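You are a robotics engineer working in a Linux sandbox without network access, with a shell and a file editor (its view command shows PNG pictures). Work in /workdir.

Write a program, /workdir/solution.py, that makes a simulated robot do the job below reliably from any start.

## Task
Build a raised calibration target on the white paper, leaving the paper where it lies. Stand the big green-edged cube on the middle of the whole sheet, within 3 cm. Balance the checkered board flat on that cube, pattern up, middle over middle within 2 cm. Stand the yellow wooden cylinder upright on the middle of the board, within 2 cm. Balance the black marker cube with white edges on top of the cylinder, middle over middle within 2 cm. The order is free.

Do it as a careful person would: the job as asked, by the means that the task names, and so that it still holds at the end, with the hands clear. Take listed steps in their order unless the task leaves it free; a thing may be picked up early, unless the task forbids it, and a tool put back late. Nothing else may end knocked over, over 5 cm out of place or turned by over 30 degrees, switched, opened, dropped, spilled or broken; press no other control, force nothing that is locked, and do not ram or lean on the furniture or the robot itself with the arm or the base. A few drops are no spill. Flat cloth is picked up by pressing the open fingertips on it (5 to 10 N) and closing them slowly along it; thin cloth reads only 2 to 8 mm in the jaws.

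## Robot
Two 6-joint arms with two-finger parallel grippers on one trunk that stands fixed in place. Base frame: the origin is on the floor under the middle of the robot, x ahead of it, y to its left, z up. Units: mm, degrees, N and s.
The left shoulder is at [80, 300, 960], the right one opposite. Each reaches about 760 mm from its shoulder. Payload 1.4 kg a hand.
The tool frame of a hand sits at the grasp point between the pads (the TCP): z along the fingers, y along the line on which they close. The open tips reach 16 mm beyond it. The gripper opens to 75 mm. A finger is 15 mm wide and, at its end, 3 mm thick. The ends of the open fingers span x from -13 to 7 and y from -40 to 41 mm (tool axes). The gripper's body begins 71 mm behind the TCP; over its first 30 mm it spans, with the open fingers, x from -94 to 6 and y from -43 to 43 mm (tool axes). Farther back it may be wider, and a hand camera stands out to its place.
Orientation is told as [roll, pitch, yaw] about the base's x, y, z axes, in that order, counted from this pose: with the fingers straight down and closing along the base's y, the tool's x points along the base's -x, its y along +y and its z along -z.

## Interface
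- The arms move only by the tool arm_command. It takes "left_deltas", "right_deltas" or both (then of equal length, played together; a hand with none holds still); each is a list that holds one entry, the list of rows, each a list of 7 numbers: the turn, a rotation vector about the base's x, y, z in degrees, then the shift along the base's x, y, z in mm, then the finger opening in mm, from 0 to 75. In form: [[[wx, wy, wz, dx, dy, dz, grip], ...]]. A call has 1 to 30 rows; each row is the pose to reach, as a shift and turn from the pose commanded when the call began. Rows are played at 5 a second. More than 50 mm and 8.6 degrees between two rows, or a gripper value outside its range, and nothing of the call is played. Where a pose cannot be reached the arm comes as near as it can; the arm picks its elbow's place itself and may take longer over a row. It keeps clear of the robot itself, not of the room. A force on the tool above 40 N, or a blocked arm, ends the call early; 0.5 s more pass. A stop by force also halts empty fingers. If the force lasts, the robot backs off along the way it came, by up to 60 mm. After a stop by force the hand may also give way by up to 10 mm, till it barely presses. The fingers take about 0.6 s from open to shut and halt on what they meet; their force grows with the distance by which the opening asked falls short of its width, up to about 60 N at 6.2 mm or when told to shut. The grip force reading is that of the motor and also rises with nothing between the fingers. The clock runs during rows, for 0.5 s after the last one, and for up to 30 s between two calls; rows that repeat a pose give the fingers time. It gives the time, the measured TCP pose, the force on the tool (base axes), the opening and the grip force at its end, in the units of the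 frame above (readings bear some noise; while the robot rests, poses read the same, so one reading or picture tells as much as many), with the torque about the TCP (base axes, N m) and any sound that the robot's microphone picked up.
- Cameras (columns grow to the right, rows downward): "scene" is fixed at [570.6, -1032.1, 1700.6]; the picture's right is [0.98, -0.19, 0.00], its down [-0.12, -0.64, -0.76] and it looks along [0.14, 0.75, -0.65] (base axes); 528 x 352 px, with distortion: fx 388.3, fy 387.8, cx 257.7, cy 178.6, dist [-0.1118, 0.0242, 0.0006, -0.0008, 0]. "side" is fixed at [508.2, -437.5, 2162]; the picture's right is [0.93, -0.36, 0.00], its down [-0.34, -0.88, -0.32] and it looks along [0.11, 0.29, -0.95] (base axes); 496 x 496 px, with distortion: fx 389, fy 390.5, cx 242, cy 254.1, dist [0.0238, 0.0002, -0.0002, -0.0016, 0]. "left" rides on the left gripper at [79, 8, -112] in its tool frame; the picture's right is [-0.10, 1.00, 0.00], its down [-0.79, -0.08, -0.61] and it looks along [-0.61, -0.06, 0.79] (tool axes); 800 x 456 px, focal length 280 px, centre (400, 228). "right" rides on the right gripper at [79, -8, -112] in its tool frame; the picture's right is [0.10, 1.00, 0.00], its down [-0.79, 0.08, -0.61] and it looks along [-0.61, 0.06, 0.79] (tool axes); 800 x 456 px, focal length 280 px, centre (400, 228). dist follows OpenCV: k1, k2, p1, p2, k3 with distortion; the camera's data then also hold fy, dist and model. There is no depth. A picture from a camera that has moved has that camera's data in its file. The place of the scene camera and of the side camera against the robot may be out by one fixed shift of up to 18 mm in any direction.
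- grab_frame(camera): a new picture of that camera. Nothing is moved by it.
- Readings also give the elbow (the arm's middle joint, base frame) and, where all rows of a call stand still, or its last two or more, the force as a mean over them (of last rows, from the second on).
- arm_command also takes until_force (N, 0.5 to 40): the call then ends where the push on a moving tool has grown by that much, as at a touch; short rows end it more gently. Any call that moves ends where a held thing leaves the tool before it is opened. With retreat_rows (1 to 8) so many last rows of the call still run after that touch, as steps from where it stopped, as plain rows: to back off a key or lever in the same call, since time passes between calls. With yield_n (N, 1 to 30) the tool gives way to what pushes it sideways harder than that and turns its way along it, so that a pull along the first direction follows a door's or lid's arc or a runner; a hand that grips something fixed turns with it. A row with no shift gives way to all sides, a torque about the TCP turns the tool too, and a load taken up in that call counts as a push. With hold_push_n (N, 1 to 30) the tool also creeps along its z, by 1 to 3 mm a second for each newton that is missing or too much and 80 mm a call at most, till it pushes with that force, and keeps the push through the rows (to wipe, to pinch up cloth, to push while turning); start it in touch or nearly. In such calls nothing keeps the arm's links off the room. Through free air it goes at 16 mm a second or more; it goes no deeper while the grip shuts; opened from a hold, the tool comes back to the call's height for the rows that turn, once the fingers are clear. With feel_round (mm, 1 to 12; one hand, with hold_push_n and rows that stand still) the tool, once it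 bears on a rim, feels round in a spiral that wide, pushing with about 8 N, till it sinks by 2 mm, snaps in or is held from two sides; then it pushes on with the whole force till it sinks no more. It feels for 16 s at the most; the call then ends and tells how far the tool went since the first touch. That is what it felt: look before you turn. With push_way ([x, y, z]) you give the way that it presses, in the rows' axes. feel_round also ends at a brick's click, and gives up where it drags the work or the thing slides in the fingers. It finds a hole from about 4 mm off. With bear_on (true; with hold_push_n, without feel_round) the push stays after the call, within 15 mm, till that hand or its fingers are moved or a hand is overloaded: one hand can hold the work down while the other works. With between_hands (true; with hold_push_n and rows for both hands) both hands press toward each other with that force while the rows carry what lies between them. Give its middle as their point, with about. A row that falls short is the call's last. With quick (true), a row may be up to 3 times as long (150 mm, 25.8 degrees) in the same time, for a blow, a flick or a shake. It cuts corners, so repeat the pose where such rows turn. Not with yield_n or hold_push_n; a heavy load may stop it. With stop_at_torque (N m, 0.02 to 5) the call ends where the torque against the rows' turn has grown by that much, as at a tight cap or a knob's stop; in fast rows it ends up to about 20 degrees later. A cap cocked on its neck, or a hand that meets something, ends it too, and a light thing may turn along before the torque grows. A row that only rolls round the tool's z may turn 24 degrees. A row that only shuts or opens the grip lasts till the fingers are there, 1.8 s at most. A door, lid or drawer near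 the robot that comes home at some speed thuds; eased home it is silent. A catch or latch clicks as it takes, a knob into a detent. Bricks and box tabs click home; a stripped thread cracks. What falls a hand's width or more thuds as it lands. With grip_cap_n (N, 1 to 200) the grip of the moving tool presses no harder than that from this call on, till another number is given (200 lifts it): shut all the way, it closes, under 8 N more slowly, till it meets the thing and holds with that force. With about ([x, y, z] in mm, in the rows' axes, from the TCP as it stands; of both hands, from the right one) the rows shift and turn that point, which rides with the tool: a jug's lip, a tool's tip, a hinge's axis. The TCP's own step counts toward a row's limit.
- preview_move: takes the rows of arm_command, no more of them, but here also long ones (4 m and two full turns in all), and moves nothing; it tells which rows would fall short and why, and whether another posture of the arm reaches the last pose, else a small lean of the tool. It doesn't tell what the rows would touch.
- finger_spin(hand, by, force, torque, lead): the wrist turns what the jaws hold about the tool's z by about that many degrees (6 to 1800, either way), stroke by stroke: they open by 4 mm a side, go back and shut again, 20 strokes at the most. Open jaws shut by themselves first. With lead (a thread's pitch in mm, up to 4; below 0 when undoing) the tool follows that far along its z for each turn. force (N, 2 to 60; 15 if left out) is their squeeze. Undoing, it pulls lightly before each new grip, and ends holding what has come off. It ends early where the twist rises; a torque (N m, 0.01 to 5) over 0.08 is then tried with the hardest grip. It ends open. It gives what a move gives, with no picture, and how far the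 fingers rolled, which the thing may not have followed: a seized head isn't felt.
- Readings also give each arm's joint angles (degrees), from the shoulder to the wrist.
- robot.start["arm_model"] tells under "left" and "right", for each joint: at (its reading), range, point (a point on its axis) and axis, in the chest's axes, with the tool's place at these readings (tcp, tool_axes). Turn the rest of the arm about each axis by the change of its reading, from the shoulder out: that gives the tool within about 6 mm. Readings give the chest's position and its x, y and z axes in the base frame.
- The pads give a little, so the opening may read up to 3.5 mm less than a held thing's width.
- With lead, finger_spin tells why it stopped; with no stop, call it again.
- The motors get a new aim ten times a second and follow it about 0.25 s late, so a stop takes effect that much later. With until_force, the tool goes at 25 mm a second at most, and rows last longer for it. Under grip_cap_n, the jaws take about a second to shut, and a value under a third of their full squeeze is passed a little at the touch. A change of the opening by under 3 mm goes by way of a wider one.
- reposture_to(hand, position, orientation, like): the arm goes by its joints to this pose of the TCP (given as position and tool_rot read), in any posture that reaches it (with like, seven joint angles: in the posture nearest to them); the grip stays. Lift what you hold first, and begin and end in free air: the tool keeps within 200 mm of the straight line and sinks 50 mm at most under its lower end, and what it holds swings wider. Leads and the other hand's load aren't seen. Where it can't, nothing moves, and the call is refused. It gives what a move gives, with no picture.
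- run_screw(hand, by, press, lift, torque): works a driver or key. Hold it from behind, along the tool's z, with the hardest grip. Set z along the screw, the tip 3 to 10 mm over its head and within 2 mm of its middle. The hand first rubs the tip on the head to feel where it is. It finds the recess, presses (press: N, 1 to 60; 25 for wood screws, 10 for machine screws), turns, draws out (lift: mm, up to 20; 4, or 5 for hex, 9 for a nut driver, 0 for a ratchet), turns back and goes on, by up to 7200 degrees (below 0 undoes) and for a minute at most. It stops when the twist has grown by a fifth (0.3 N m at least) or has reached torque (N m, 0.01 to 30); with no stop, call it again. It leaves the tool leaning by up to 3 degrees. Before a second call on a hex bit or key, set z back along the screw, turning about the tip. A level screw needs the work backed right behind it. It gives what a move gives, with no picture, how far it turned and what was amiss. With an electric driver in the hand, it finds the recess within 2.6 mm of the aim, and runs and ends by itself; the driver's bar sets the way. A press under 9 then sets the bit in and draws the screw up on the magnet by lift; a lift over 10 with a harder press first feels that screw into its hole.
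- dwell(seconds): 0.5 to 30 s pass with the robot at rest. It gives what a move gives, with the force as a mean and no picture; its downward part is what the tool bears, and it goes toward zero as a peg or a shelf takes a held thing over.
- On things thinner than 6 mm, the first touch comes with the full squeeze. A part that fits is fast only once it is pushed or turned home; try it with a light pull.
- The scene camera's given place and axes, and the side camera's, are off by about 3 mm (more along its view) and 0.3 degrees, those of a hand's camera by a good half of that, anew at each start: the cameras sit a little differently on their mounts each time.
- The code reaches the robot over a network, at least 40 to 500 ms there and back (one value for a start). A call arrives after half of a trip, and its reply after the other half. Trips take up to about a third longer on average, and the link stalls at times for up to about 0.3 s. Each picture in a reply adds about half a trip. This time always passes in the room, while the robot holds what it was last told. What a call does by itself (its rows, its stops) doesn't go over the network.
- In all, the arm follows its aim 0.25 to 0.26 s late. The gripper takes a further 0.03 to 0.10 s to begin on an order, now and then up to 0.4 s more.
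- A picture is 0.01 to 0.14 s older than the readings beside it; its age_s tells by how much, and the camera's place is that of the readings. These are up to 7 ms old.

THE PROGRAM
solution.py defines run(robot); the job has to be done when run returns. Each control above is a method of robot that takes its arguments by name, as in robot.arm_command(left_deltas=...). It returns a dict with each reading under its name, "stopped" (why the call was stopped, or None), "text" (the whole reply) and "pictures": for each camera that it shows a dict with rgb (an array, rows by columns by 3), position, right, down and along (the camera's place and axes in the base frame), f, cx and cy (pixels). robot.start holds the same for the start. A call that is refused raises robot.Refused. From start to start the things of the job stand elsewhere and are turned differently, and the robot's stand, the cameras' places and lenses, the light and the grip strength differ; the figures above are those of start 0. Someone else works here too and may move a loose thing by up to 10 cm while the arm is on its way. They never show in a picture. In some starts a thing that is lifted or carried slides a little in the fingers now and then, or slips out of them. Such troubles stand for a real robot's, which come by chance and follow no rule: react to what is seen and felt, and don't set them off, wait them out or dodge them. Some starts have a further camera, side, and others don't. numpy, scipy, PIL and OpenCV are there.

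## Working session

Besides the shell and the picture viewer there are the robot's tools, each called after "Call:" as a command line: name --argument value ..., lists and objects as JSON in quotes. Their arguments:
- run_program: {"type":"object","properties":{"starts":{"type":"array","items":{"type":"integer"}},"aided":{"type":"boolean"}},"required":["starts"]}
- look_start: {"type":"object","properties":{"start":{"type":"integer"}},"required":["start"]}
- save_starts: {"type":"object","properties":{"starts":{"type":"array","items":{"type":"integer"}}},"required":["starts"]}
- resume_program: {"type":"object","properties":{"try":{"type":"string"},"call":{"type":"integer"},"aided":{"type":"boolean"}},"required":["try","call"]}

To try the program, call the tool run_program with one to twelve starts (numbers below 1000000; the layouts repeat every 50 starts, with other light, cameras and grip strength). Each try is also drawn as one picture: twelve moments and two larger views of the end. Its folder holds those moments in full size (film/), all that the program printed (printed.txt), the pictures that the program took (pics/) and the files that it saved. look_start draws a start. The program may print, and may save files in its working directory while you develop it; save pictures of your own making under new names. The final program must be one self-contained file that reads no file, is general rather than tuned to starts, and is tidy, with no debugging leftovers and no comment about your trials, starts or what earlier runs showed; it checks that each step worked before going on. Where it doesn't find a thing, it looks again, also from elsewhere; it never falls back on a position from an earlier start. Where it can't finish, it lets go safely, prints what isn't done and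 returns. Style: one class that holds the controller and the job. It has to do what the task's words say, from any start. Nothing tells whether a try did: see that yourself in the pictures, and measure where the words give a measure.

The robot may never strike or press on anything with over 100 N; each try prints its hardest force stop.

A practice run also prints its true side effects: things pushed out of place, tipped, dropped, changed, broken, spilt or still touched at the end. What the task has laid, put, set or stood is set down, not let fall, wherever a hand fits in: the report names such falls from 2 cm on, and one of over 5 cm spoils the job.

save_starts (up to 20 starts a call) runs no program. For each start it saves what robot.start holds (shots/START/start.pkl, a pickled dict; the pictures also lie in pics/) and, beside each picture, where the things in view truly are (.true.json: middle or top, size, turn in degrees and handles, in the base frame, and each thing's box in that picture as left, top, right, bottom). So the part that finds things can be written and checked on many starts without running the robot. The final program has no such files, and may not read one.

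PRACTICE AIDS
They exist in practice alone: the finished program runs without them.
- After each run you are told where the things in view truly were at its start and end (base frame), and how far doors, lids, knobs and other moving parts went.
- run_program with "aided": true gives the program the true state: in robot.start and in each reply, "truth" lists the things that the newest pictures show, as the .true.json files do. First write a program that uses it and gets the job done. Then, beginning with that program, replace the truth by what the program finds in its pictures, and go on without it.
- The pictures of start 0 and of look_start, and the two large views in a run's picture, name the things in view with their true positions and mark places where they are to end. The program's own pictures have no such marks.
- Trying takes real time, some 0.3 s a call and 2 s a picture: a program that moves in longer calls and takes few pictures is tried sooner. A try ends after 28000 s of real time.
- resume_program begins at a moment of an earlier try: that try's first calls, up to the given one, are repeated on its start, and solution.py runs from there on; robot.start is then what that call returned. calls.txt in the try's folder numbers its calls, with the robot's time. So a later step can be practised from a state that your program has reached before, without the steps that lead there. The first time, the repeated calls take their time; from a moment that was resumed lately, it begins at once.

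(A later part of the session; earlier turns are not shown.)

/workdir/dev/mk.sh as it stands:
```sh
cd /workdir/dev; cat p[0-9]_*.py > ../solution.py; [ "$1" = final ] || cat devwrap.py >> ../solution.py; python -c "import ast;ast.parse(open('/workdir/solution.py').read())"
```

Call:
run_program --starts '[707,719,716,724,722,717,710,727,733,738,742,749]' --aided true

```text
start 707: the program ran to its end; ended at 424 s after 200 calls; force stops 0; side effects: none; picture: runs/050_start707/film.png
truly, at the start (base frame, mm): test cube middle [558.0, 283.0, 890.0], turned -120.0 degrees; workbench top top [864.0, 70.0, 860.0], turned -90.0 degrees; calibration board middle [583.0, -249.0, 869.0], turned -90.0 degrees; wooden cylinder middle [737.0, -51.0, 895.0], turned -26.0 degrees; marker cube middle [566.0, 170.0, 885.0], turned -40.0 degrees; paper sheet middle [730.0, 120.0, 860.0], its own corners [[627.0, 263.0, 860.0], [617.0, -16.0, 861.0], [833.0, -23.0, 860.0], [843.0, 256.0, 861.0]], 100% lying open; test cube middle [775.0, -250.0, 880.0], turned -90.0 degrees
truly, at the end (base frame, mm): test cube middle [719.0, 120.0, 890.0], turned -130.0 degrees; workbench top top [864.0, 70.0, 860.0], turned -90.0 degrees; calibration board middle [717.0, 125.0, 929.0], turned -31.0 degrees; wooden cylinder middle [717.0, 122.0, 973.0], turned -36.0 degrees; marker cube middle [717.0, 121.0, 1033.0], turned -16.0 degrees
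Setback: the left hand is held up.
offsets [10.8  4.9  4.1  0.8]

start 719: the program ran to its end; ended at 436 s after 197 calls; force stops 0; side effects: none; picture: runs/050_start719/film.png
truly, at the start (base frame, mm): test cube middle [530.0, 237.0, 890.0], turned -105.0 degrees; workbench top top [864.0, -130.0, 860.0], turned -90.0 degrees; calibration board middle [556.0, -188.0, 869.0], turned -90.0 degrees; wooden cylinder middle [751.0, -283.0, 895.0], turned 127.0 degrees; marker cube middle [505.0, 42.0, 885.0], turned 110.0 degrees; paper sheet middle [730.0, -80.0, 860.0], its own corners [[627.0, 63.0, 860.0], [617.0, -216.0, 861.0], [833.0, -223.0, 860.0], [843.0, 56.0, 861.0]], 100% lying open; test cube middle [784.0, -450.0, 880.0], turned -90.0 degrees
truly, at the end (base frame, mm): test cube middle [713.0, -86.0, 890.0], turned -98.0 degrees; workbench top top [864.0, -130.0, 860.0], turned -90.0 degrees; calibration board middle [712.0, -89.0, 929.0], turned -57.0 degrees; wooden cylinder middle [714.0, -89.0, 973.0], turned 151.0 degrees; marker cube middle [715.0, -88.0, 1033.0], turned 106.0 degrees
Setback: the right hand stopped in row 9 (right hand): the held thing left the tool; the commanded pose is now the measured one.
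offsets [17.9  2.7  3.9  2.2]

start 716: the program ran to its end; ended at 296 s after 131 calls; force stops 0; side effects: none; picture: runs/050_start716/film.png
truly, at the start (base frame, mm): test cube middle [420.0, 271.0, 890.0], turned -160.0 degrees; workbench top top [764.0, -130.0, 860.0], turned -90.0 degrees; calibration board middle [457.0, -248.0, 869.0], turned -90.0 degrees; wooden cylinder middle [659.0, -289.0, 895.0], turned -144.0 degrees; marker cube middle [487.0, 16.0, 885.0], turned -14.0 degrees; test cube middle [654.0, -450.0, 880.0], turned -90.0 degrees; paper sheet middle [630.0, -80.0, 860.0], its own corners [[527.0, 63.0, 860.0], [517.0, -216.0, 861.0], [733.0, -223.0, 860.0], [743.0, 56.0, 861.0]], 100% lying open
truly, at the end (base frame, mm): test cube middle [631.0, -81.0, 890.0], turned 124.0 degrees; workbench top top [764.0, -130.0, 860.0], turned -90.0 degrees; calibration board middle [632.0, -79.0, 929.0], turned -24.0 degrees; wooden cylinder middle [635.0, -76.0, 973.0], turned -71.0 degrees; marker cube middle [635.0, -75.0, 1033.0], turned 24.0 degrees; test cube middle [654.0, -450.0, 880.0], turned -90.0 degrees
offsets [0.9 2.1 5.2 1.4]

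start 724: the program ran to its end; ended at 332 s after 143 calls; force stops 0; side effects: none; picture: runs/050_start724/film.png
truly, at the start (base frame, mm): test cube middle [475.0, 255.0, 890.0], turned -145.0 degrees; workbench top top [764.0, -80.0, 860.0], turned -90.0 degrees; calibration board middle [433.0, -255.0, 869.0], turned -90.0 degrees; wooden cylinder middle [548.0, -234.0, 895.0], turned -130.0 degrees; marker cube middle [457.0, 19.0, 885.0], turned -42.0 degrees; test cube middle [655.0, -400.0, 880.0], turned -90.0 degrees; paper sheet middle [630.0, -30.0, 860.0], its own corners [[527.0, 113.0, 860.0], [517.0, -166.0, 861.0], [733.0, -173.0, 860.0], [743.0, 106.0, 861.0]], 100% lying open
truly, at the end (base frame, mm): test cube middle [631.0, -32.0, 890.0], turned 124.0 degrees; workbench top top [764.0, -80.0, 860.0], turned -90.0 degrees; calibration board middle [630.0, -32.0, 929.0], turned -97.0 degrees; wooden cylinder middle [632.0, -30.0, 973.0], turned -178.0 degrees; marker cube middle [635.0, -31.0, 1033.0], turned -32.0 degrees; test cube middle [655.0, -400.0, 880.0], turned -90.0 degrees
offsets [2.5 1.4 4.4 0.8]

start 722: the program ran to its end; ended at 325 s after 151 calls; force stops 0; side effects: none; picture: runs/050_start722/film.png
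truly, at the start (base frame, mm): test cube middle [416.0, 301.0, 890.0], turned 93.0 degrees; workbench top top [764.0, 70.0, 860.0], turned -90.0 degrees; calibration board middle [434.0, -265.0, 869.0], turned -90.0 degrees; wooden cylinder middle [633.0, -149.0, 895.0], turned 125.0 degrees; marker cube middle [419.0, 109.0, 885.0], turned -7.0 degrees; paper sheet middle [630.0, 120.0, 860.0], its own corners [[527.0, 263.0, 860.0], [517.0, -16.0, 861.0], [733.0, -23.0, 860.0], [743.0, 256.0, 861.0]], 100% lying open; test cube middle [646.0, -250.0, 880.0], turned -90.0 degrees
truly, at the end (base frame, mm): test cube middle [633.0, 119.0, 890.0], turned 90.0 degrees; workbench top top [764.0, 70.0, 860.0], turned -90.0 degrees; calibration board middle [632.0, 118.0, 929.0], turned -88.0 degrees; wooden cylinder middle [635.0, 116.0, 973.0], turned 150.0 degrees; marker cube middle [637.0, 115.0, 1033.0], turned -15.0 degrees; test cube middle [646.0, -250.0, 880.0], turned -90.0 degrees
offsets [0.4 0.8 6.4 1.3]

start 717: the program ran to its end; ended at 294 s after 135 calls; force stops 0; side effects: none; picture: runs/050_start717/film.png
truly, at the start (base frame, mm): test cube middle [416.0, 254.0, 890.0], turned -96.0 degrees; workbench top top [764.0, -130.0, 860.0], turned -90.0 degrees; calibration board middle [442.0, -420.0, 869.0], turned -90.0 degrees; wooden cylinder middle [642.0, -393.0, 895.0], turned 48.0 degrees; marker cube middle [456.0, -1.0, 885.0], turned 83.0 degrees; test cube middle [660.0, -450.0, 880.0], turned -90.0 degrees; paper sheet middle [630.0, -80.0, 860.0], its own corners [[527.0, 63.0, 860.0], [517.0, -216.0, 861.0], [733.0, -223.0, 860.0], [743.0, 56.0, 861.0]], 100% lying open
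truly, at the end (base frame, mm): test cube middle [632.0, -84.0, 890.0], turned -131.0 degrees; workbench top top [764.0, -130.0, 860.0], turned -90.0 degrees; calibration board middle [635.0, -82.0, 929.0], turned -89.0 degrees; wooden cylinder middle [637.0, -81.0, 973.0], turned 120.0 degrees; marker cube middle [640.0, -79.0, 1033.0], turned 114.0 degrees; test cube middle [660.0, -450.0, 880.0], turned -90.0 degrees
truly, parts that move: clear button slides from 0 (shut) to 3 (open) mm: -0 at the start, -0 to -0 on the way, -0 at the end; capture button slides from 0 (shut) to 3 (open) mm: -0 at the start, -0 to -0 on the way, -0 at the end
offsets [5.3 2.9 3.7 1.6]

start 710: the simulator could not run this start; take another

start 727: the program ran to its end; ended at 321 s after 150 calls; force stops 0; side effects: none; picture: runs/050_start727/film.png
truly, at the start (base frame, mm): test cube middle [549.0, 258.0, 890.0], turned -64.0 degrees; workbench top top [764.0, 20.0, 860.0], turned -90.0 degrees; calibration board middle [511.0, -257.0, 869.0], turned -90.0 degrees; wooden cylinder middle [608.0, -123.0, 895.0], turned 56.0 degrees; marker cube middle [454.0, 145.0, 885.0], turned 147.0 degrees; test cube middle [680.0, -300.0, 880.0], turned -90.0 degrees; paper sheet middle [630.0, 70.0, 860.0], its own corners [[527.0, 213.0, 860.0], [517.0, -66.0, 861.0], [733.0, -73.0, 860.0], [743.0, 206.0, 861.0]], 100% lying open
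truly, at the end (base frame, mm): test cube middle [629.0, 69.0, 890.0], turned -130.0 degrees; workbench top top [764.0, 20.0, 860.0], turned -90.0 degrees; calibration board middle [629.0, 67.0, 929.0], turned -8.0 degrees; wooden cylinder middle [632.0, 66.0, 973.0], turned 97.0 degrees; marker cube middle [635.0, 65.0, 1033.0], turned 155.0 degrees; test cube middle [680.0, -300.0, 880.0], turned -90.0 degrees
offsets [1.4 2.1 5.3 1.7]

start 733: the program ran to its end; ended at 292 s after 132 calls; force stops 0; side effects: none; picture: runs/050_start733/film.png
truly, at the start (base frame, mm): test cube middle [454.0, 284.0, 890.0], turned -48.0 degrees; workbench top top [764.0, -30.0, 860.0], turned -90.0 degrees; calibration board middle [450.0, -142.0, 869.0], turned -90.0 degrees; wooden cylinder middle [753.0, -175.0, 895.0], turned -170.0 degrees; marker cube middle [435.0, 154.0, 885.0], turned -157.0 degrees; test cube middle [685.0, -350.0, 880.0], turned -90.0 degrees; paper sheet middle [630.0, 20.0, 860.0], its own corners [[527.0, 163.0, 860.0], [517.0, -116.0, 861.0], [733.0, -123.0, 860.0], [743.0, 156.0, 861.0]], 100% lying open
truly, at the end (base frame, mm): test cube middle [632.0, 18.0, 890.0], turned -17.0 degrees; workbench top top [764.0, -30.0, 860.0], turned -90.0 degrees; calibration board middle [632.0, 19.0, 929.0], turned -33.0 degrees; wooden cylinder middle [637.0, 20.0, 973.0], turned -146.0 degrees; marker cube middle [639.0, 19.0, 1033.0], turned 155.0 degrees
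offsets [1.1 1.2 6.3 0.3]

start 738: the program ran to its end; ended at 268 s after 134 calls; force stops 0; side effects: none; picture: runs/050_start738/film.png
truly, at the start (base frame, mm): test cube middle [513.0, 413.0, 890.0], turned -169.0 degrees; workbench top top [764.0, 20.0, 860.0], turned -90.0 degrees; calibration board middle [459.0, -221.0, 869.0], turned -90.0 degrees; wooden cylinder middle [573.0, -209.0, 895.0], turned 7.0 degrees; marker cube middle [423.0, 68.0, 885.0], turned 149.0 degrees; test cube middle [672.0, -300.0, 880.0], turned -90.0 degrees
truly, at the end (base frame, mm): test cube middle [633.0, 66.0, 890.0], turned -37.0 degrees; workbench top top [764.0, 20.0, 860.0], turned -90.0 degrees; calibration board middle [633.0, 66.0, 929.0], turned -88.0 degrees; wooden cylinder middle [636.0, 66.0, 973.0], turned 35.0 degrees; marker cube middle [640.0, 66.0, 1033.0], turned 156.0 degrees; test cube middle [672.0, -300.0, 880.0], turned -90.0 degrees
offsets [5.4 0.9 6.1 2.8]

start 742: the program ran to its end; ended at 362 s after 171 calls; force stops 1, the hardest at 40 N; side effects: none; picture: runs/050_start742/film.png
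truly, at the start (base frame, mm): test cube middle [434.0, 239.0, 890.0], turned 103.0 degrees; workbench top top [764.0, -30.0, 860.0], turned -90.0 degrees; calibration board middle [541.0, -351.0, 869.0], turned -90.0 degrees; wooden cylinder middle [596.0, -211.0, 895.0], turned -142.0 degrees; marker cube middle [441.0, -16.0, 885.0], turned -70.0 degrees; test cube middle [685.0, -350.0, 880.0], turned -90.0 degrees; paper sheet middle [630.0, 20.0, 860.0], its own corners [[527.0, 163.0, 860.0], [517.0, -116.0, 861.0], [733.0, -123.0, 860.0], [743.0, 156.0, 861.0]], 100% lying open
truly, at the end (base frame, mm): test cube middle [628.0, 18.0, 890.0], turned 141.0 degrees; workbench top top [764.0, -30.0, 860.0], turned -90.0 degrees; calibration board middle [628.0, 20.0, 929.0], turned -88.0 degrees; wooden cylinder middle [626.0, 18.0, 973.0], turned 179.0 degrees; marker cube middle [628.0, 19.0, 1033.0], turned -113.0 degrees; test cube middle [685.0, -350.0, 880.0], turned -90.0 degrees
offsets [2.5 1.6 2.  1.3]

start 749: the program ran to its end; ended at 256 s after 130 calls; force stops 0; side effects: none; picture: runs/050_start749/film.png
truly, at the start (base frame, mm): test cube middle [464.0, 65.0, 890.0], turned 6.0 degrees; workbench top top [764.0, -80.0, 860.0], turned -90.0 degrees; calibration board middle [419.0, -237.0, 869.0], turned -90.0 degrees; wooden cylinder middle [615.0, -219.0, 895.0], turned -90.0 degrees; marker cube middle [414.0, -18.0, 885.0], turned -146.0 degrees; paper sheet middle [630.0, -30.0, 860.0], its own corners [[527.0, 113.0, 860.0], [517.0, -166.0, 861.0], [733.0, -173.0, 860.0], [743.0, 106.0, 861.0]], 100% lying open; test cube middle [714.0, -425.0, 880.0], turned -90.0 degrees
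truly, at the end (base frame, mm): test cube middle [634.0, -30.0, 890.0], turned 27.0 degrees; workbench top top [764.0, -80.0, 860.0], turned -90.0 degrees; calibration board middle [634.0, -29.0, 929.0], turned -103.0 degrees; wooden cylinder middle [637.0, -27.0, 973.0], turned -129.0 degrees; marker cube middle [640.0, -24.0, 1033.0], turned -155.0 degrees; test cube middle [714.0, -425.0, 880.0], turned -90.0 degrees
offsets [2.4 0.6 6.  3.3]
```

```bash
cd /workdir; grep -n -B12 -A8 "Setback" runs/050_start707/log.txt | cut -c1-175; echo; grep -n -B9 -A9 "Setback" runs/050_start719/log.txt | cut -c1-175; grep -n "PLAN" runs/050_start719/log.txt | cut -c1-140; echo; grep -n -B7 -A8 "TROUBLE" runs/050_start742/log.txt | cut -c1-200
```

```text
114-[112 231s]    glide r miss [ 0.8 -0.6  0.7  0.3 -0.3 -0.3] F [-1.  1.  2.] w 34.8 at [547. -37. 906.] el 90
115-[113 233s]    glide r miss [ 2.6  0.7  6.7  0.8 -1.3 -0.2] F [-1. -0.  4.] w 34.7 at [548. -37. 900.] el 90
116-[114 234s]    unload r miss [ 1.  -0.2  1.2  0.2 -0.3 -0.2] F [-4. -4.  0.] w 34.4 at [551. -37. 907.] el 90
117-[115 236s]    fingers r 75.0 75.2 0.0 [-1.1  0.9 -1.1 -0.1  0.2  0.2]
118-[116 239s]    glide r miss [-0.5  0.2 -1.8 -0.1 -0.  -0. ] F [ 4.  2. -1.] w 75.2 at [498. -21. 932.] el 96
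119-[117 239s] look35 r  pap[-10.6  -4.9   0.6] gre[-10.3  -5.2   0.4] mar[-10.6  -3.8  -0.1] cyl[-9.5 -5.1 -0. ] blu[-11.7  -6.3  -0.2]
120-[117 239s] PLAN cylinder direct left ease 1.08 pitch 76 heading 0 offsets [10.7  5.3  inf  inf] grip [0. 0. 8.]
121-[118 246s]    travel r miss [-2.1  2.8  0.6  0.   0.3  0.3] F [ 4. -1.  1.] w 75.2 at [ 297. -503. 1027.] el 105
122-[119 247s]    fingers l 75.0 74.5 0.1 [0. 0. 0. 0. 0. 0.]
123-[120 252s]    travel l miss [ 1.1  1.  -5.6  0.4  0.3 -0.2] F [-3.  4.  0.] w 74.5 at [514. -38. 975.] el 96
124-[121 252s] look36 l  pap[-10.6  -5.    0.6] gre[-10.3  -5.2   0.3] cyl[-9.6 -5.1 -0. ] blu[-11.6  -6.2  -0.2]
125-[122 256s]    glide l miss [ 5.3 -5.2 26.1 -3.4 -3.7  0.8] F [-1. -1.  5.] w 74.5 at [514. -38. 915.] el 100
126:[122 256s] Setback the left hand is held up
127-[123 262s]    travel l miss [-2.8 -1.3 -4.6 -0.1  0.1 -0.2] F [2. 2. 2.] w 74.5 at [ 301.  505. 1034.] el 106
128-[124 266s]    travel l miss [ 3.1 -0.5  0.4 -0.1 -0.2  0.4] F [-5.  2. -1.] w 74.5 at [ 617.  137. 1016.] el 53
129-[125 266s] look37 l  pap[-10.6  -4.9   0.6] boa[-11.   -4.7   0.3] gre[-10.3  -5.2   0.3] blu[-11.7  -6.2  -0.2]
130-[125 266s] PLAN cylinder direct left ease 1.06 pitch 67 heading 0 offsets [10.8  5.2  inf  inf] grip [0. 0. 8.]
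131-[126 268s]    fingers l 75.0 74.5 0.1 [-0.3 -0.2  0.   0.1  0.  -0. ]
132-[127 271s]    travel l miss [-1.4 -0.  -1.5  0.   0.2 -0.1] F [ 5. -4.  1.] w 74.5 at [516. -38. 982.] el 86
133-[128 271s] look38 l  gre[-10.3  -5.2   0.3] mar[-10.5  -3.8  -0. ] blu[-11.6  -6.2  -0.1]
134-[129 276s]    travel r miss [-0.6 -0.7 -1.   0.1  0.4 -0. ] F [ 1. -2.  2.] w 75.2 at [ 330. -241. 1081.] el 108

124-[122 274s] look37 r  pap[-1.1  4.5  0.7] boa[-2.3  3.9  0.4] gre[-1.2  3.7  0.5] cyl[0.2 4.8 0.1] blu[ 3.9  2.3 -0.2]
125-[123 278s]    glide r miss [-1.5  0.4 -2.9 -0.1  0.3 -0.2] F [-0. -0.  2.] w 75.1 at [ 706. -278.  937.] el 71
126-[124 278s] look38 r  pap[-1.1  4.5  0.7] gre[-1.1  3.8  0.5] cyl[0.4 4.7 0.1] blu[ 4.2  2.2 -0.2]
127-[125 282s]    glide r miss [-1.2 -0.8 -2.5  0.1  0.6 -0.1] F [-16.  -0.  -0.] w 75.1 at [ 751. -278.  915.] el 48
128-[126 284s]    glide r miss [-0.3  1.5 -0.7 -0.2 -0.1  0.3] F [ 4.  1. -0.] w 75.1 at [ 751. -278.  915.] el 48
129-[127 284s] look39 r  pap[-1.1  4.4  0.7] gre[-1.   4.1  0.4] cyl[0.5 4.6 0.1] blu[ 4.1  2.1 -0.1]
130-[128 287s]    fingers r 0 34.7 51.3 [ 0.2  0.4 -0.4 -0.1 -0.3  0.1]
131-[130 292s] RESTATE right dt 1.1 moved [-0.3  0.2 -0.7  0.   0.1  0. ] dev [ 0.3 -0.2  0.7 -0.  -0.1 -0. ] None
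132-[130 292s] TROUBLE stopped in row 9 (right hand): the held thing left the tool; the commanded pose is now the measured one 9 []
133:[130 292s] Setback the right hand stopped in row 9 (right hand): the held thing left the tool; the commanded pose is now the measured one
134-[131 294s]    fingers r 50.0 50.0 0.0 [ 0.1 -0.3  0.2 -0.  -0.1 -0.1]
135-[132 297s]    glide r miss [ 0.1 -0.3 -1.4  0.2  0.2 -0. ] F [ 6. -1.  0.] w 50.0 at [ 697. -277.  972.] el 70
136-[133 302s]    travel r miss [ 1.5 -0.7 -0.4  0.   0.   0. ] F [ 2. -2.  2.] w 50.0 at [ 308. -512. 1042.] el 104
137-[134 306s]    travel r miss [-1.2  1.3 -2.  -0.   0.4 -0. ] F [-7. -1. -2.] w 50.0 at [ 661. -274.  982.] el 51
138-[135 306s] look40 r  pap[-1.2  4.4  0.7] boa[-2.1  4.   0.4] gre[-1.1  3.9  0.4] cyl[ 1.8  4.4 -0. ] blu[ 4.1  2.1 -0.1]
139-[135 306s] PLAN cylinder relay right ease 0.80 pitch 64 heading 0 offsets [18.1  3.5  inf  inf] grip [ 0.  0. 20.]
140-[136 310s]    fingers r 75.0 74.9 0.0 [ 1.2 -0.8  0.9  0.2 -0.3  0.1]
141-[137 312s]    travel r miss [-1.7  0.9 -1.3  0.2  0.3  0.1] F [ 3. -0. -0.] w 74.9 at [ 706. -276.  997.] el 61
142-[138 312s] look41 r  pap[-1.1  4.3  0.7] boa[-2.2  4.   0.3] gre[-1.1  4.   0.4] cyl[ 1.6  4.4 -0. ] blu[ 4.2  2.  -0.1]
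23:[24 56s] PLAN green relay left ease 0.59 pitch 31 heading -15 offsets [inf inf inf inf] grip [0. 0. 3.]
43:[43 98s] PLAN green direct right ease 0.59 pitch 63 heading 35 offsets [inf inf inf inf] grip [-18.    0.   23.8]
66:[65 149s] PLAN board pull right ease 1.04 pitch 39 heading 0 offsets [18.1  inf  inf  inf] grip 
84:[82 181s] PLAN board direct left ease 0.78 pitch 68 heading -45 offsets [17.7  inf  inf  inf] grip [-39.3 -39.    0. ]
120:[118 261s] PLAN cylinder relay right ease 0.83 pitch 64 heading 0 offsets [18.4  3.5  inf  inf] grip [ 0.  0. 20.]
139:[135 306s] PLAN cylinder relay right ease 0.80 pitch 64 heading 0 offsets [18.1  3.5  inf  inf] grip [ 0.  0. 20.]
160:[155 350s] PLAN cylinder direct right ease 1.08 pitch 75 heading 0 offsets [17.9  3.6  inf  inf] grip [0. 0. 8.]
181:[175 388s] PLAN marker direct right ease 0.99 pitch 83 heading 20 offsets [17.9  3.8  5.9  inf] grip [0. 0. 3.]

36-[37 81s]    glide l miss [ 1.  -0.2  0.1 -0.1  0.3  0. ] F [ 1.  1. -3.] w 59.5 at [428. 236. 922.] el 104
37-[38 86s]    travel l miss [-0.   0.3 -2.6  0.1 -0.  -0.2] F [2. 0. 0.] w 59.5 at [623.  15. 922.] el 53
38-[39 86s] look12 l  pap[-6.3 -4.3  0.3] gre[-5.1 -3.9  0.2] cyl[-7.5 -4.5 -0. ] blu[  0.2 -12.6  -0.1] grip[ 0.   0.3 -0.6  0.1  0.  -0.1]
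39-[40 89s]    glide l miss [-0.3 -0.4 -0.4 -0.   0.1 -0.2] F [1. 0. 1.] w 59.5 at [624.  15. 902.] el 56
40-[41 89s] look13 l  pap[-6.1 -4.2  0.3] gre[-5.6 -4.   0. ] cyl[-7.3 -4.4  0. ] blu[  0.9 -13.   -0.2] grip[-0.   0.1 -0.2  0.  -0.  -0. ]
41-[42 93s]    glide l miss [-0.2  0.7 -0.1 -0.1  0.1  0.2] F [-5.  4. -1.] w 59.5 at [624.  15. 890.] el 58
42-[44 95s] RESTATE left dt 0.8 moved [ 0.2 -0.1 -0.8 -0.  -0.  -0.1] dev [-0.2  0.1  0.8 -0.  -0.   0.1] None
43:[44 95s] TROUBLE stopped in row 3 (left hand): the force on the tool passed its limit at 40 N (the readings are from after the stop); the commanded pose is now the measured one 5 []
44-[44 95s]    unload l miss [-0.5 -0.8 -0.6 -0.3  0.1 -0.2] F [-2.  1. -1.] w 59.5 at [624.  16. 890.] el 58
45-[45 97s]    fingers l 75.0 74.6 0.0 [ 0.1  0.2  0.2 -0.   0.   0. ]
46-[46 100s]    glide l miss [-2.2  0.8 -3.2  0.1  0.4  0.1] F [ 5. -2.  1.] w 74.6 at [590.  44. 930.] el 73
47-[47 100s] look14 l  pap[-5.  -3.3  0.4] gre[-5.  -2.1  0.5] mar[-5.9 -3.1 -0.1] cyl[-6.7 -4.6  0.1]
48-[47 100s] PLAN board pull right ease 1.04 pitch 30 heading 0 offsets [2.2 inf inf inf] grip 
49-[48 106s]    travel l miss [-0.6 -0.8 -0.5  0.1  0.2 -0.1] F [2. 2. 2.] w 74.6 at [ 307.  501. 1031.] el 105
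50-[49 107s]    fingers r 75.0 74.9 0.2 [0. 0. 0. 0. 0. 0.]
51-[50 111s]    travel r miss [ 0.6  3.4 -3.4  0.3  0.6  0.1] F [-7.  1. -3.] w 74.9 at [ 606. -356.  960.] el 39
```

```bash
cd /workdir/dev; sh mk.sh final; cp ../solution.py final_051.py; awk 'length>120{print FILENAME": "FNR}' ../solution.py; grep -c "^class " ../solution.py; grep -n "open(\|pickle\|truth\|import " ../solution.py; python -m pyflakes ../solution.py 2>&1 | head; python - <<'E'
import ast,re
s=open('/workdir/solution.py').read(); t=ast.parse(s)
names=[n.name for n in ast.walk(t) if isinstance(n,ast.FunctionDef)]+[x.id for n in t.body if isinstance(n,ast.Assign) for g in n.targets for x in ast.walk(g) if isinstance(x,ast.Name)]
print('used once:',[n for n in names if len(re.findall(r'\b%s\b'%n,s))<2]); print(len(s.splitlines()),'lines')
E
diff final_043.py ../solution.py
```

```text
1
11:from itertools import product
13:import cv2
14:import numpy as np
15:from scipy.spatial.transform import Rotation
python3.13: No module named pyflakes
used once: ['run', '__init__']
1723 lines
229a230
> END_OVER_END = about("x", 180)
231c232
<     np.eye(4), about("x", 90), about("x", -90), about("y", 90), about("y", -90), about("x", 180))])
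---
>     np.eye(4), about("x", 90), about("x", -90), about("y", 90), about("y", -90), END_OVER_END)])
273a275,284
> def lying(name, pose):
>     return name == "cylinder" and 45 < tilt(pose) < 135
> 
> 
> def toppled(pose, before):
>     """The cylinder's pose with its z toward the end that was its top: it falls away from its foot."""
>     foot = (before @ rise(-SIZE["cylinder"][2] / 2))[:3, 3]
>     return pose if pose[:3, 2] @ (pose[:3, 3] - foot) > 0 else pose @ END_OVER_END
> 
> 
318a330,335
> def cylinder_grips():
>     """Grips from the cylinder's top end and, for when it lies, from its foot."""
>     grips, costs = block_grips((8, 0), (14, 0), (20, 0), (12, 8), (22, 7), (30, 9))
>     return np.concatenate([grips, END_OVER_END @ grips]), np.tile(costs, 2)
> 
> 
320c337
<          "cylinder": block_grips((8, 0), (20, 0), (12, 8), (22, 7), (30, 9)), "board": rim_grips()}
---
>          "cylinder": cylinder_grips(), "board": rim_grips()}
324c341
< BACK_OFF, LIFT, HOVER = 60.0, 30.0, 10.0
---
> BACK_OFF, LIFT, HOVER, PROBE = 60.0, 30.0, 10.0, 7.0
326a344
> OVERRUN = 40.0  # So far a carrying hand goes on after it has lost its load.
335,341c353,355
<     pose = likest(name, pose, np.eye(4))
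<     if name != "cylinder":
<         return pose @ about("z", range(0, 360, 90))
<     if tilt(pose) < 45:
<         return pose @ about("z", range(0, 360, 8))
<     return shift(pose[:3, 3]) @ np.array([about("z", bearing(pose[:3, 2]) + end) @ about("y", 90) @ about("z", spin)
<                                           for end in (0, 180) for spin in (0, 180)])
---
>     if lying(name, pose):
>         return shift(pose[:3, 3]) @ about("z", bearing(pose[:3, 2])) @ about("y", 90) @ about("z", [0, 180])
>     return likest(name, pose, np.eye(4)) @ about("z", range(0, 360, 8 if name == "cylinder" else 90))
683a698
>         self.taken_from = None
741,742c756
<         pose = likest(name, pose, np.eye(4))
<         if name == "cylinder" and tilt(pose) > 45:
---
>         if lying(name, pose):
745c759
<             turn = about("z", bearing(pose[:3, 0]))
---
>             turn = about("z", bearing(likest(name, pose, np.eye(4))[:3, 0]))
795a810,811
>         if lying(name, fit["pose"]) and name in self.things:
>             fit["pose"] = toppled(fit["pose"], self.things[name])
827a844,848
>     def credible(self, name, pose, fit):
>         """A held thing cannot sink into its support, and the farther it has slid, the better it has to fit."""
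>         return (convincing(fit, 0.7) and fit["share"] >= 0.7 + 0.005 * distance(fit["pose"], pose)
>                 and fit["pose"][2, 3] > self.resting(name, pose)[2, 3] - 5)
> 
846c867
<             best = best_fit([best, *fits], 0.7)
---
>             best = best_fit([best, *(fit for fit in fits if self.credible(name, pose, fit))], 0.7)
991c1012
<             skews = [0, -10, 10, -20, 20, -30, 30] if name == "cylinder" and tilt(frames[0]) > 45 else [0]
---
>             skews = [0, -10, 10, -20, 20, -30, 30] if lying(name, pose) else [0]
995,996c1016,1019
<             # A shallow grip reaches farther but holds less well, so it never counts as easy.
<             firmness = 0.2 - thing_distance(name, np.eye(4), grips[:, :3, 3]) / 16
---
>             # A shallow or high grip reaches farther but holds less well, so it never counts as easy.
>             inside = -thing_distance(name, np.eye(4), grips[:, :3, 3])
>             under_top = SIZE[name][2] / 2 - np.abs(grips[:, 2, 3])
>             firmness = np.minimum(0.2 + inside / 16, 0.5 + under_top / 45)
1058a1082,1102
>     def plan_via(self, name, spots, turns, targets, without):
>         """A move to the spot and turn from which a thing can best go on to one of the targets."""
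>         pose, grips = self.things[name], GRIPS[name][0]
>         frames = np.array([alike_frames(name, rise(-bottom_of(name, turn)) @ turn) for turn in turns])
>         frames = shift(spots)[:, None, None] @ frames[:, ::2 if frames.shape[1] > 4 else 1]
>         legs = np.full((2, len(spots), len(turns)), -1.0)
>         for hand in SIDE:
>             world = self.world(hand, (name, *without), parked=True)
>             ends = (self.pick_options(hand, name, pose, grips, world)[0],
>                     self.place_options(hand, name, targets, grips, world)[0])
>             for leg, end in zip(legs, ends):
>                 some = np.flatnonzero(end > max(0.7 * end.max(), 0))
>                 for index in some[::len(some) // 14 + 1]:
>                     ease = self.grip_ease(hand, name, frames @ grips[index], world).max(axis=-1)
>                     np.maximum(leg, np.minimum(ease, end[index]), out=leg)
>         merit = legs.min(axis=0) + 0.1 * legs.sum(axis=0) + 0.0005 * np.minimum(spots[:, :1] - self.edge, 100)
>         merit -= 0.0002 * np.linalg.norm(spots - pose[:3, 3], axis=1)[:, None]
>         stop = frames[np.unravel_index(merit.argmax(), merit.shape)][0]
>         plan = self.plan_move(name, pose, alike_frames(name, stop), without)
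>         return {**plan, "ease": min(plan["ease"], self.plan_move(name, stop, targets, without)["ease"]), "relay": True}
> 
1060,1083c1104,1114
<         """A move to the free spot and turn from which a thing can best go on to the tower."""
<         pose, spots, grips = self.things[name], self.free_spots(name, keep_off), GRIPS[name][0]
<         lying = tilt(likest(name, pose, np.eye(4))) > 45
<         plans = [{"ease": -1.0, "merit": -9.0}]
<         for turns in RESTING_TURNS[name][:1 + lying] if len(spots) else []:
<             frames = np.array([alike_frames(name, rise(-bottom_of(name, turn)) @ turn) for turn in turns])
<             frames = shift(spots)[:, None, None] @ frames[:, ::2 if frames.shape[1] > 4 else 1]
<             legs = np.full((2, len(spots), len(turns)), -1.0)
<             for hand in SIDE:
<                 world = self.world(hand, (name, *without), parked=True)
<                 ends = (self.pick_options(hand, name, pose, grips, world)[0],
<                         self.place_options(hand, name, self.tower_targets(name), grips, world)[0])
<                 for leg, end in zip(legs, ends):
<                     some = np.flatnonzero(end > max(0.7 * end.max(), 0))
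<                     for index in some[::len(some) // 14 + 1]:
<                         ease = self.grip_ease(hand, name, frames @ grips[index], world).max(axis=-1)
<                         np.maximum(leg, np.minimum(ease, end[index]), out=leg)
<             merit = legs.min(axis=0) + 0.1 * legs.sum(axis=0) + 0.0005 * np.minimum(spots[:, :1] - self.edge, 100)
<             merit -= 0.0002 * np.linalg.norm(spots - pose[:3, 3], axis=1)[:, None]
<             best = np.unravel_index(merit.argmax(), merit.shape)
<             plan = self.plan_move(name, pose, alike_frames(name, frames[best][0]), without)
<             onward = self.plan_move(name, frames[best][0], self.tower_targets(name), without)
<             plans.append({**plan, "ease": min(plan["ease"], onward["ease"]), "merit": merit[best], "relay": True})
<         return max(plans, key=lambda plan: plan["merit"])
---
>         """A move to a free spot on the way to the tower; a lying cylinder may first be laid another way round."""
>         spots, targets = self.free_spots(name, keep_off), self.tower_targets(name)
>         if not len(spots):
>             return {"ease": -1.0}
>         plan = self.plan_via(name, spots, RESTING_TURNS[name][0], targets, without)
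>         if plan["ease"] < 0.4 and lying(name, self.things[name]):
>             targets = np.concatenate([targets, self.spare_places(name)[::5]])
>             turned = self.plan_via(name, spots, about("z", range(0, 360, 20)) @ about("y", 90), targets, without)
>             if turned["ease"] > self.ease_to_beat(plan, name):
>                 return turned
>         return plan
1317a1349,1356
>     def feel_down(self, hand):
>         """Goes on downward in short steps until the hand no longer follows."""
>         for _ in range(5):
>             start = self.tool(hand)
>             self.glide(hand, rise(-PROBE) @ start, CREEPING)
>             if self.tool(hand)[2, 3] > start[2, 3] - PROBE / 2:
>                 return
> 
1463c1502
<         del self.things[name]
---
>         self.taken_from = self.things.pop(name)
1524a1564,1566
>         if name == "cylinder":
>             # Its plain sides show only poorly how far it has slid along its axis.
>             self.feel_down(hand)
1526a1569
>         pose[2, 3] = target[2, 3]
1599a1643,1645
>             if lying(name, self.things[name]):
>                 # It may still be possible to stand it on its other end.
>                 self.things[name] = self.things[name] @ END_OVER_END
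1613a1660,1661
>                 back = (self.taken_from - pose)[:3, 3] * [1, 1, 0]
>                 pose[:3, 3] += back * OVERRUN / max(np.linalg.norm(back), OVERRUN)
```

```bash
cd /workdir; ls; cmp solution.py dev/final_051.py && echo same; wc -l solution.py; ls runs | tail -20
```

```text
dev
pics
runs
shots
solution.py
start0
summ.py
toy
v
same
1723 solution.py
049_start662
049_start666
049_start671
049_start673
049_start677
049_start683
049_start688
049_start692
049_start697
050_start707
050_start716
050_start717
050_start719
050_start722
050_start724
050_start727
050_start733
050_start738
050_start742
050_start749
```

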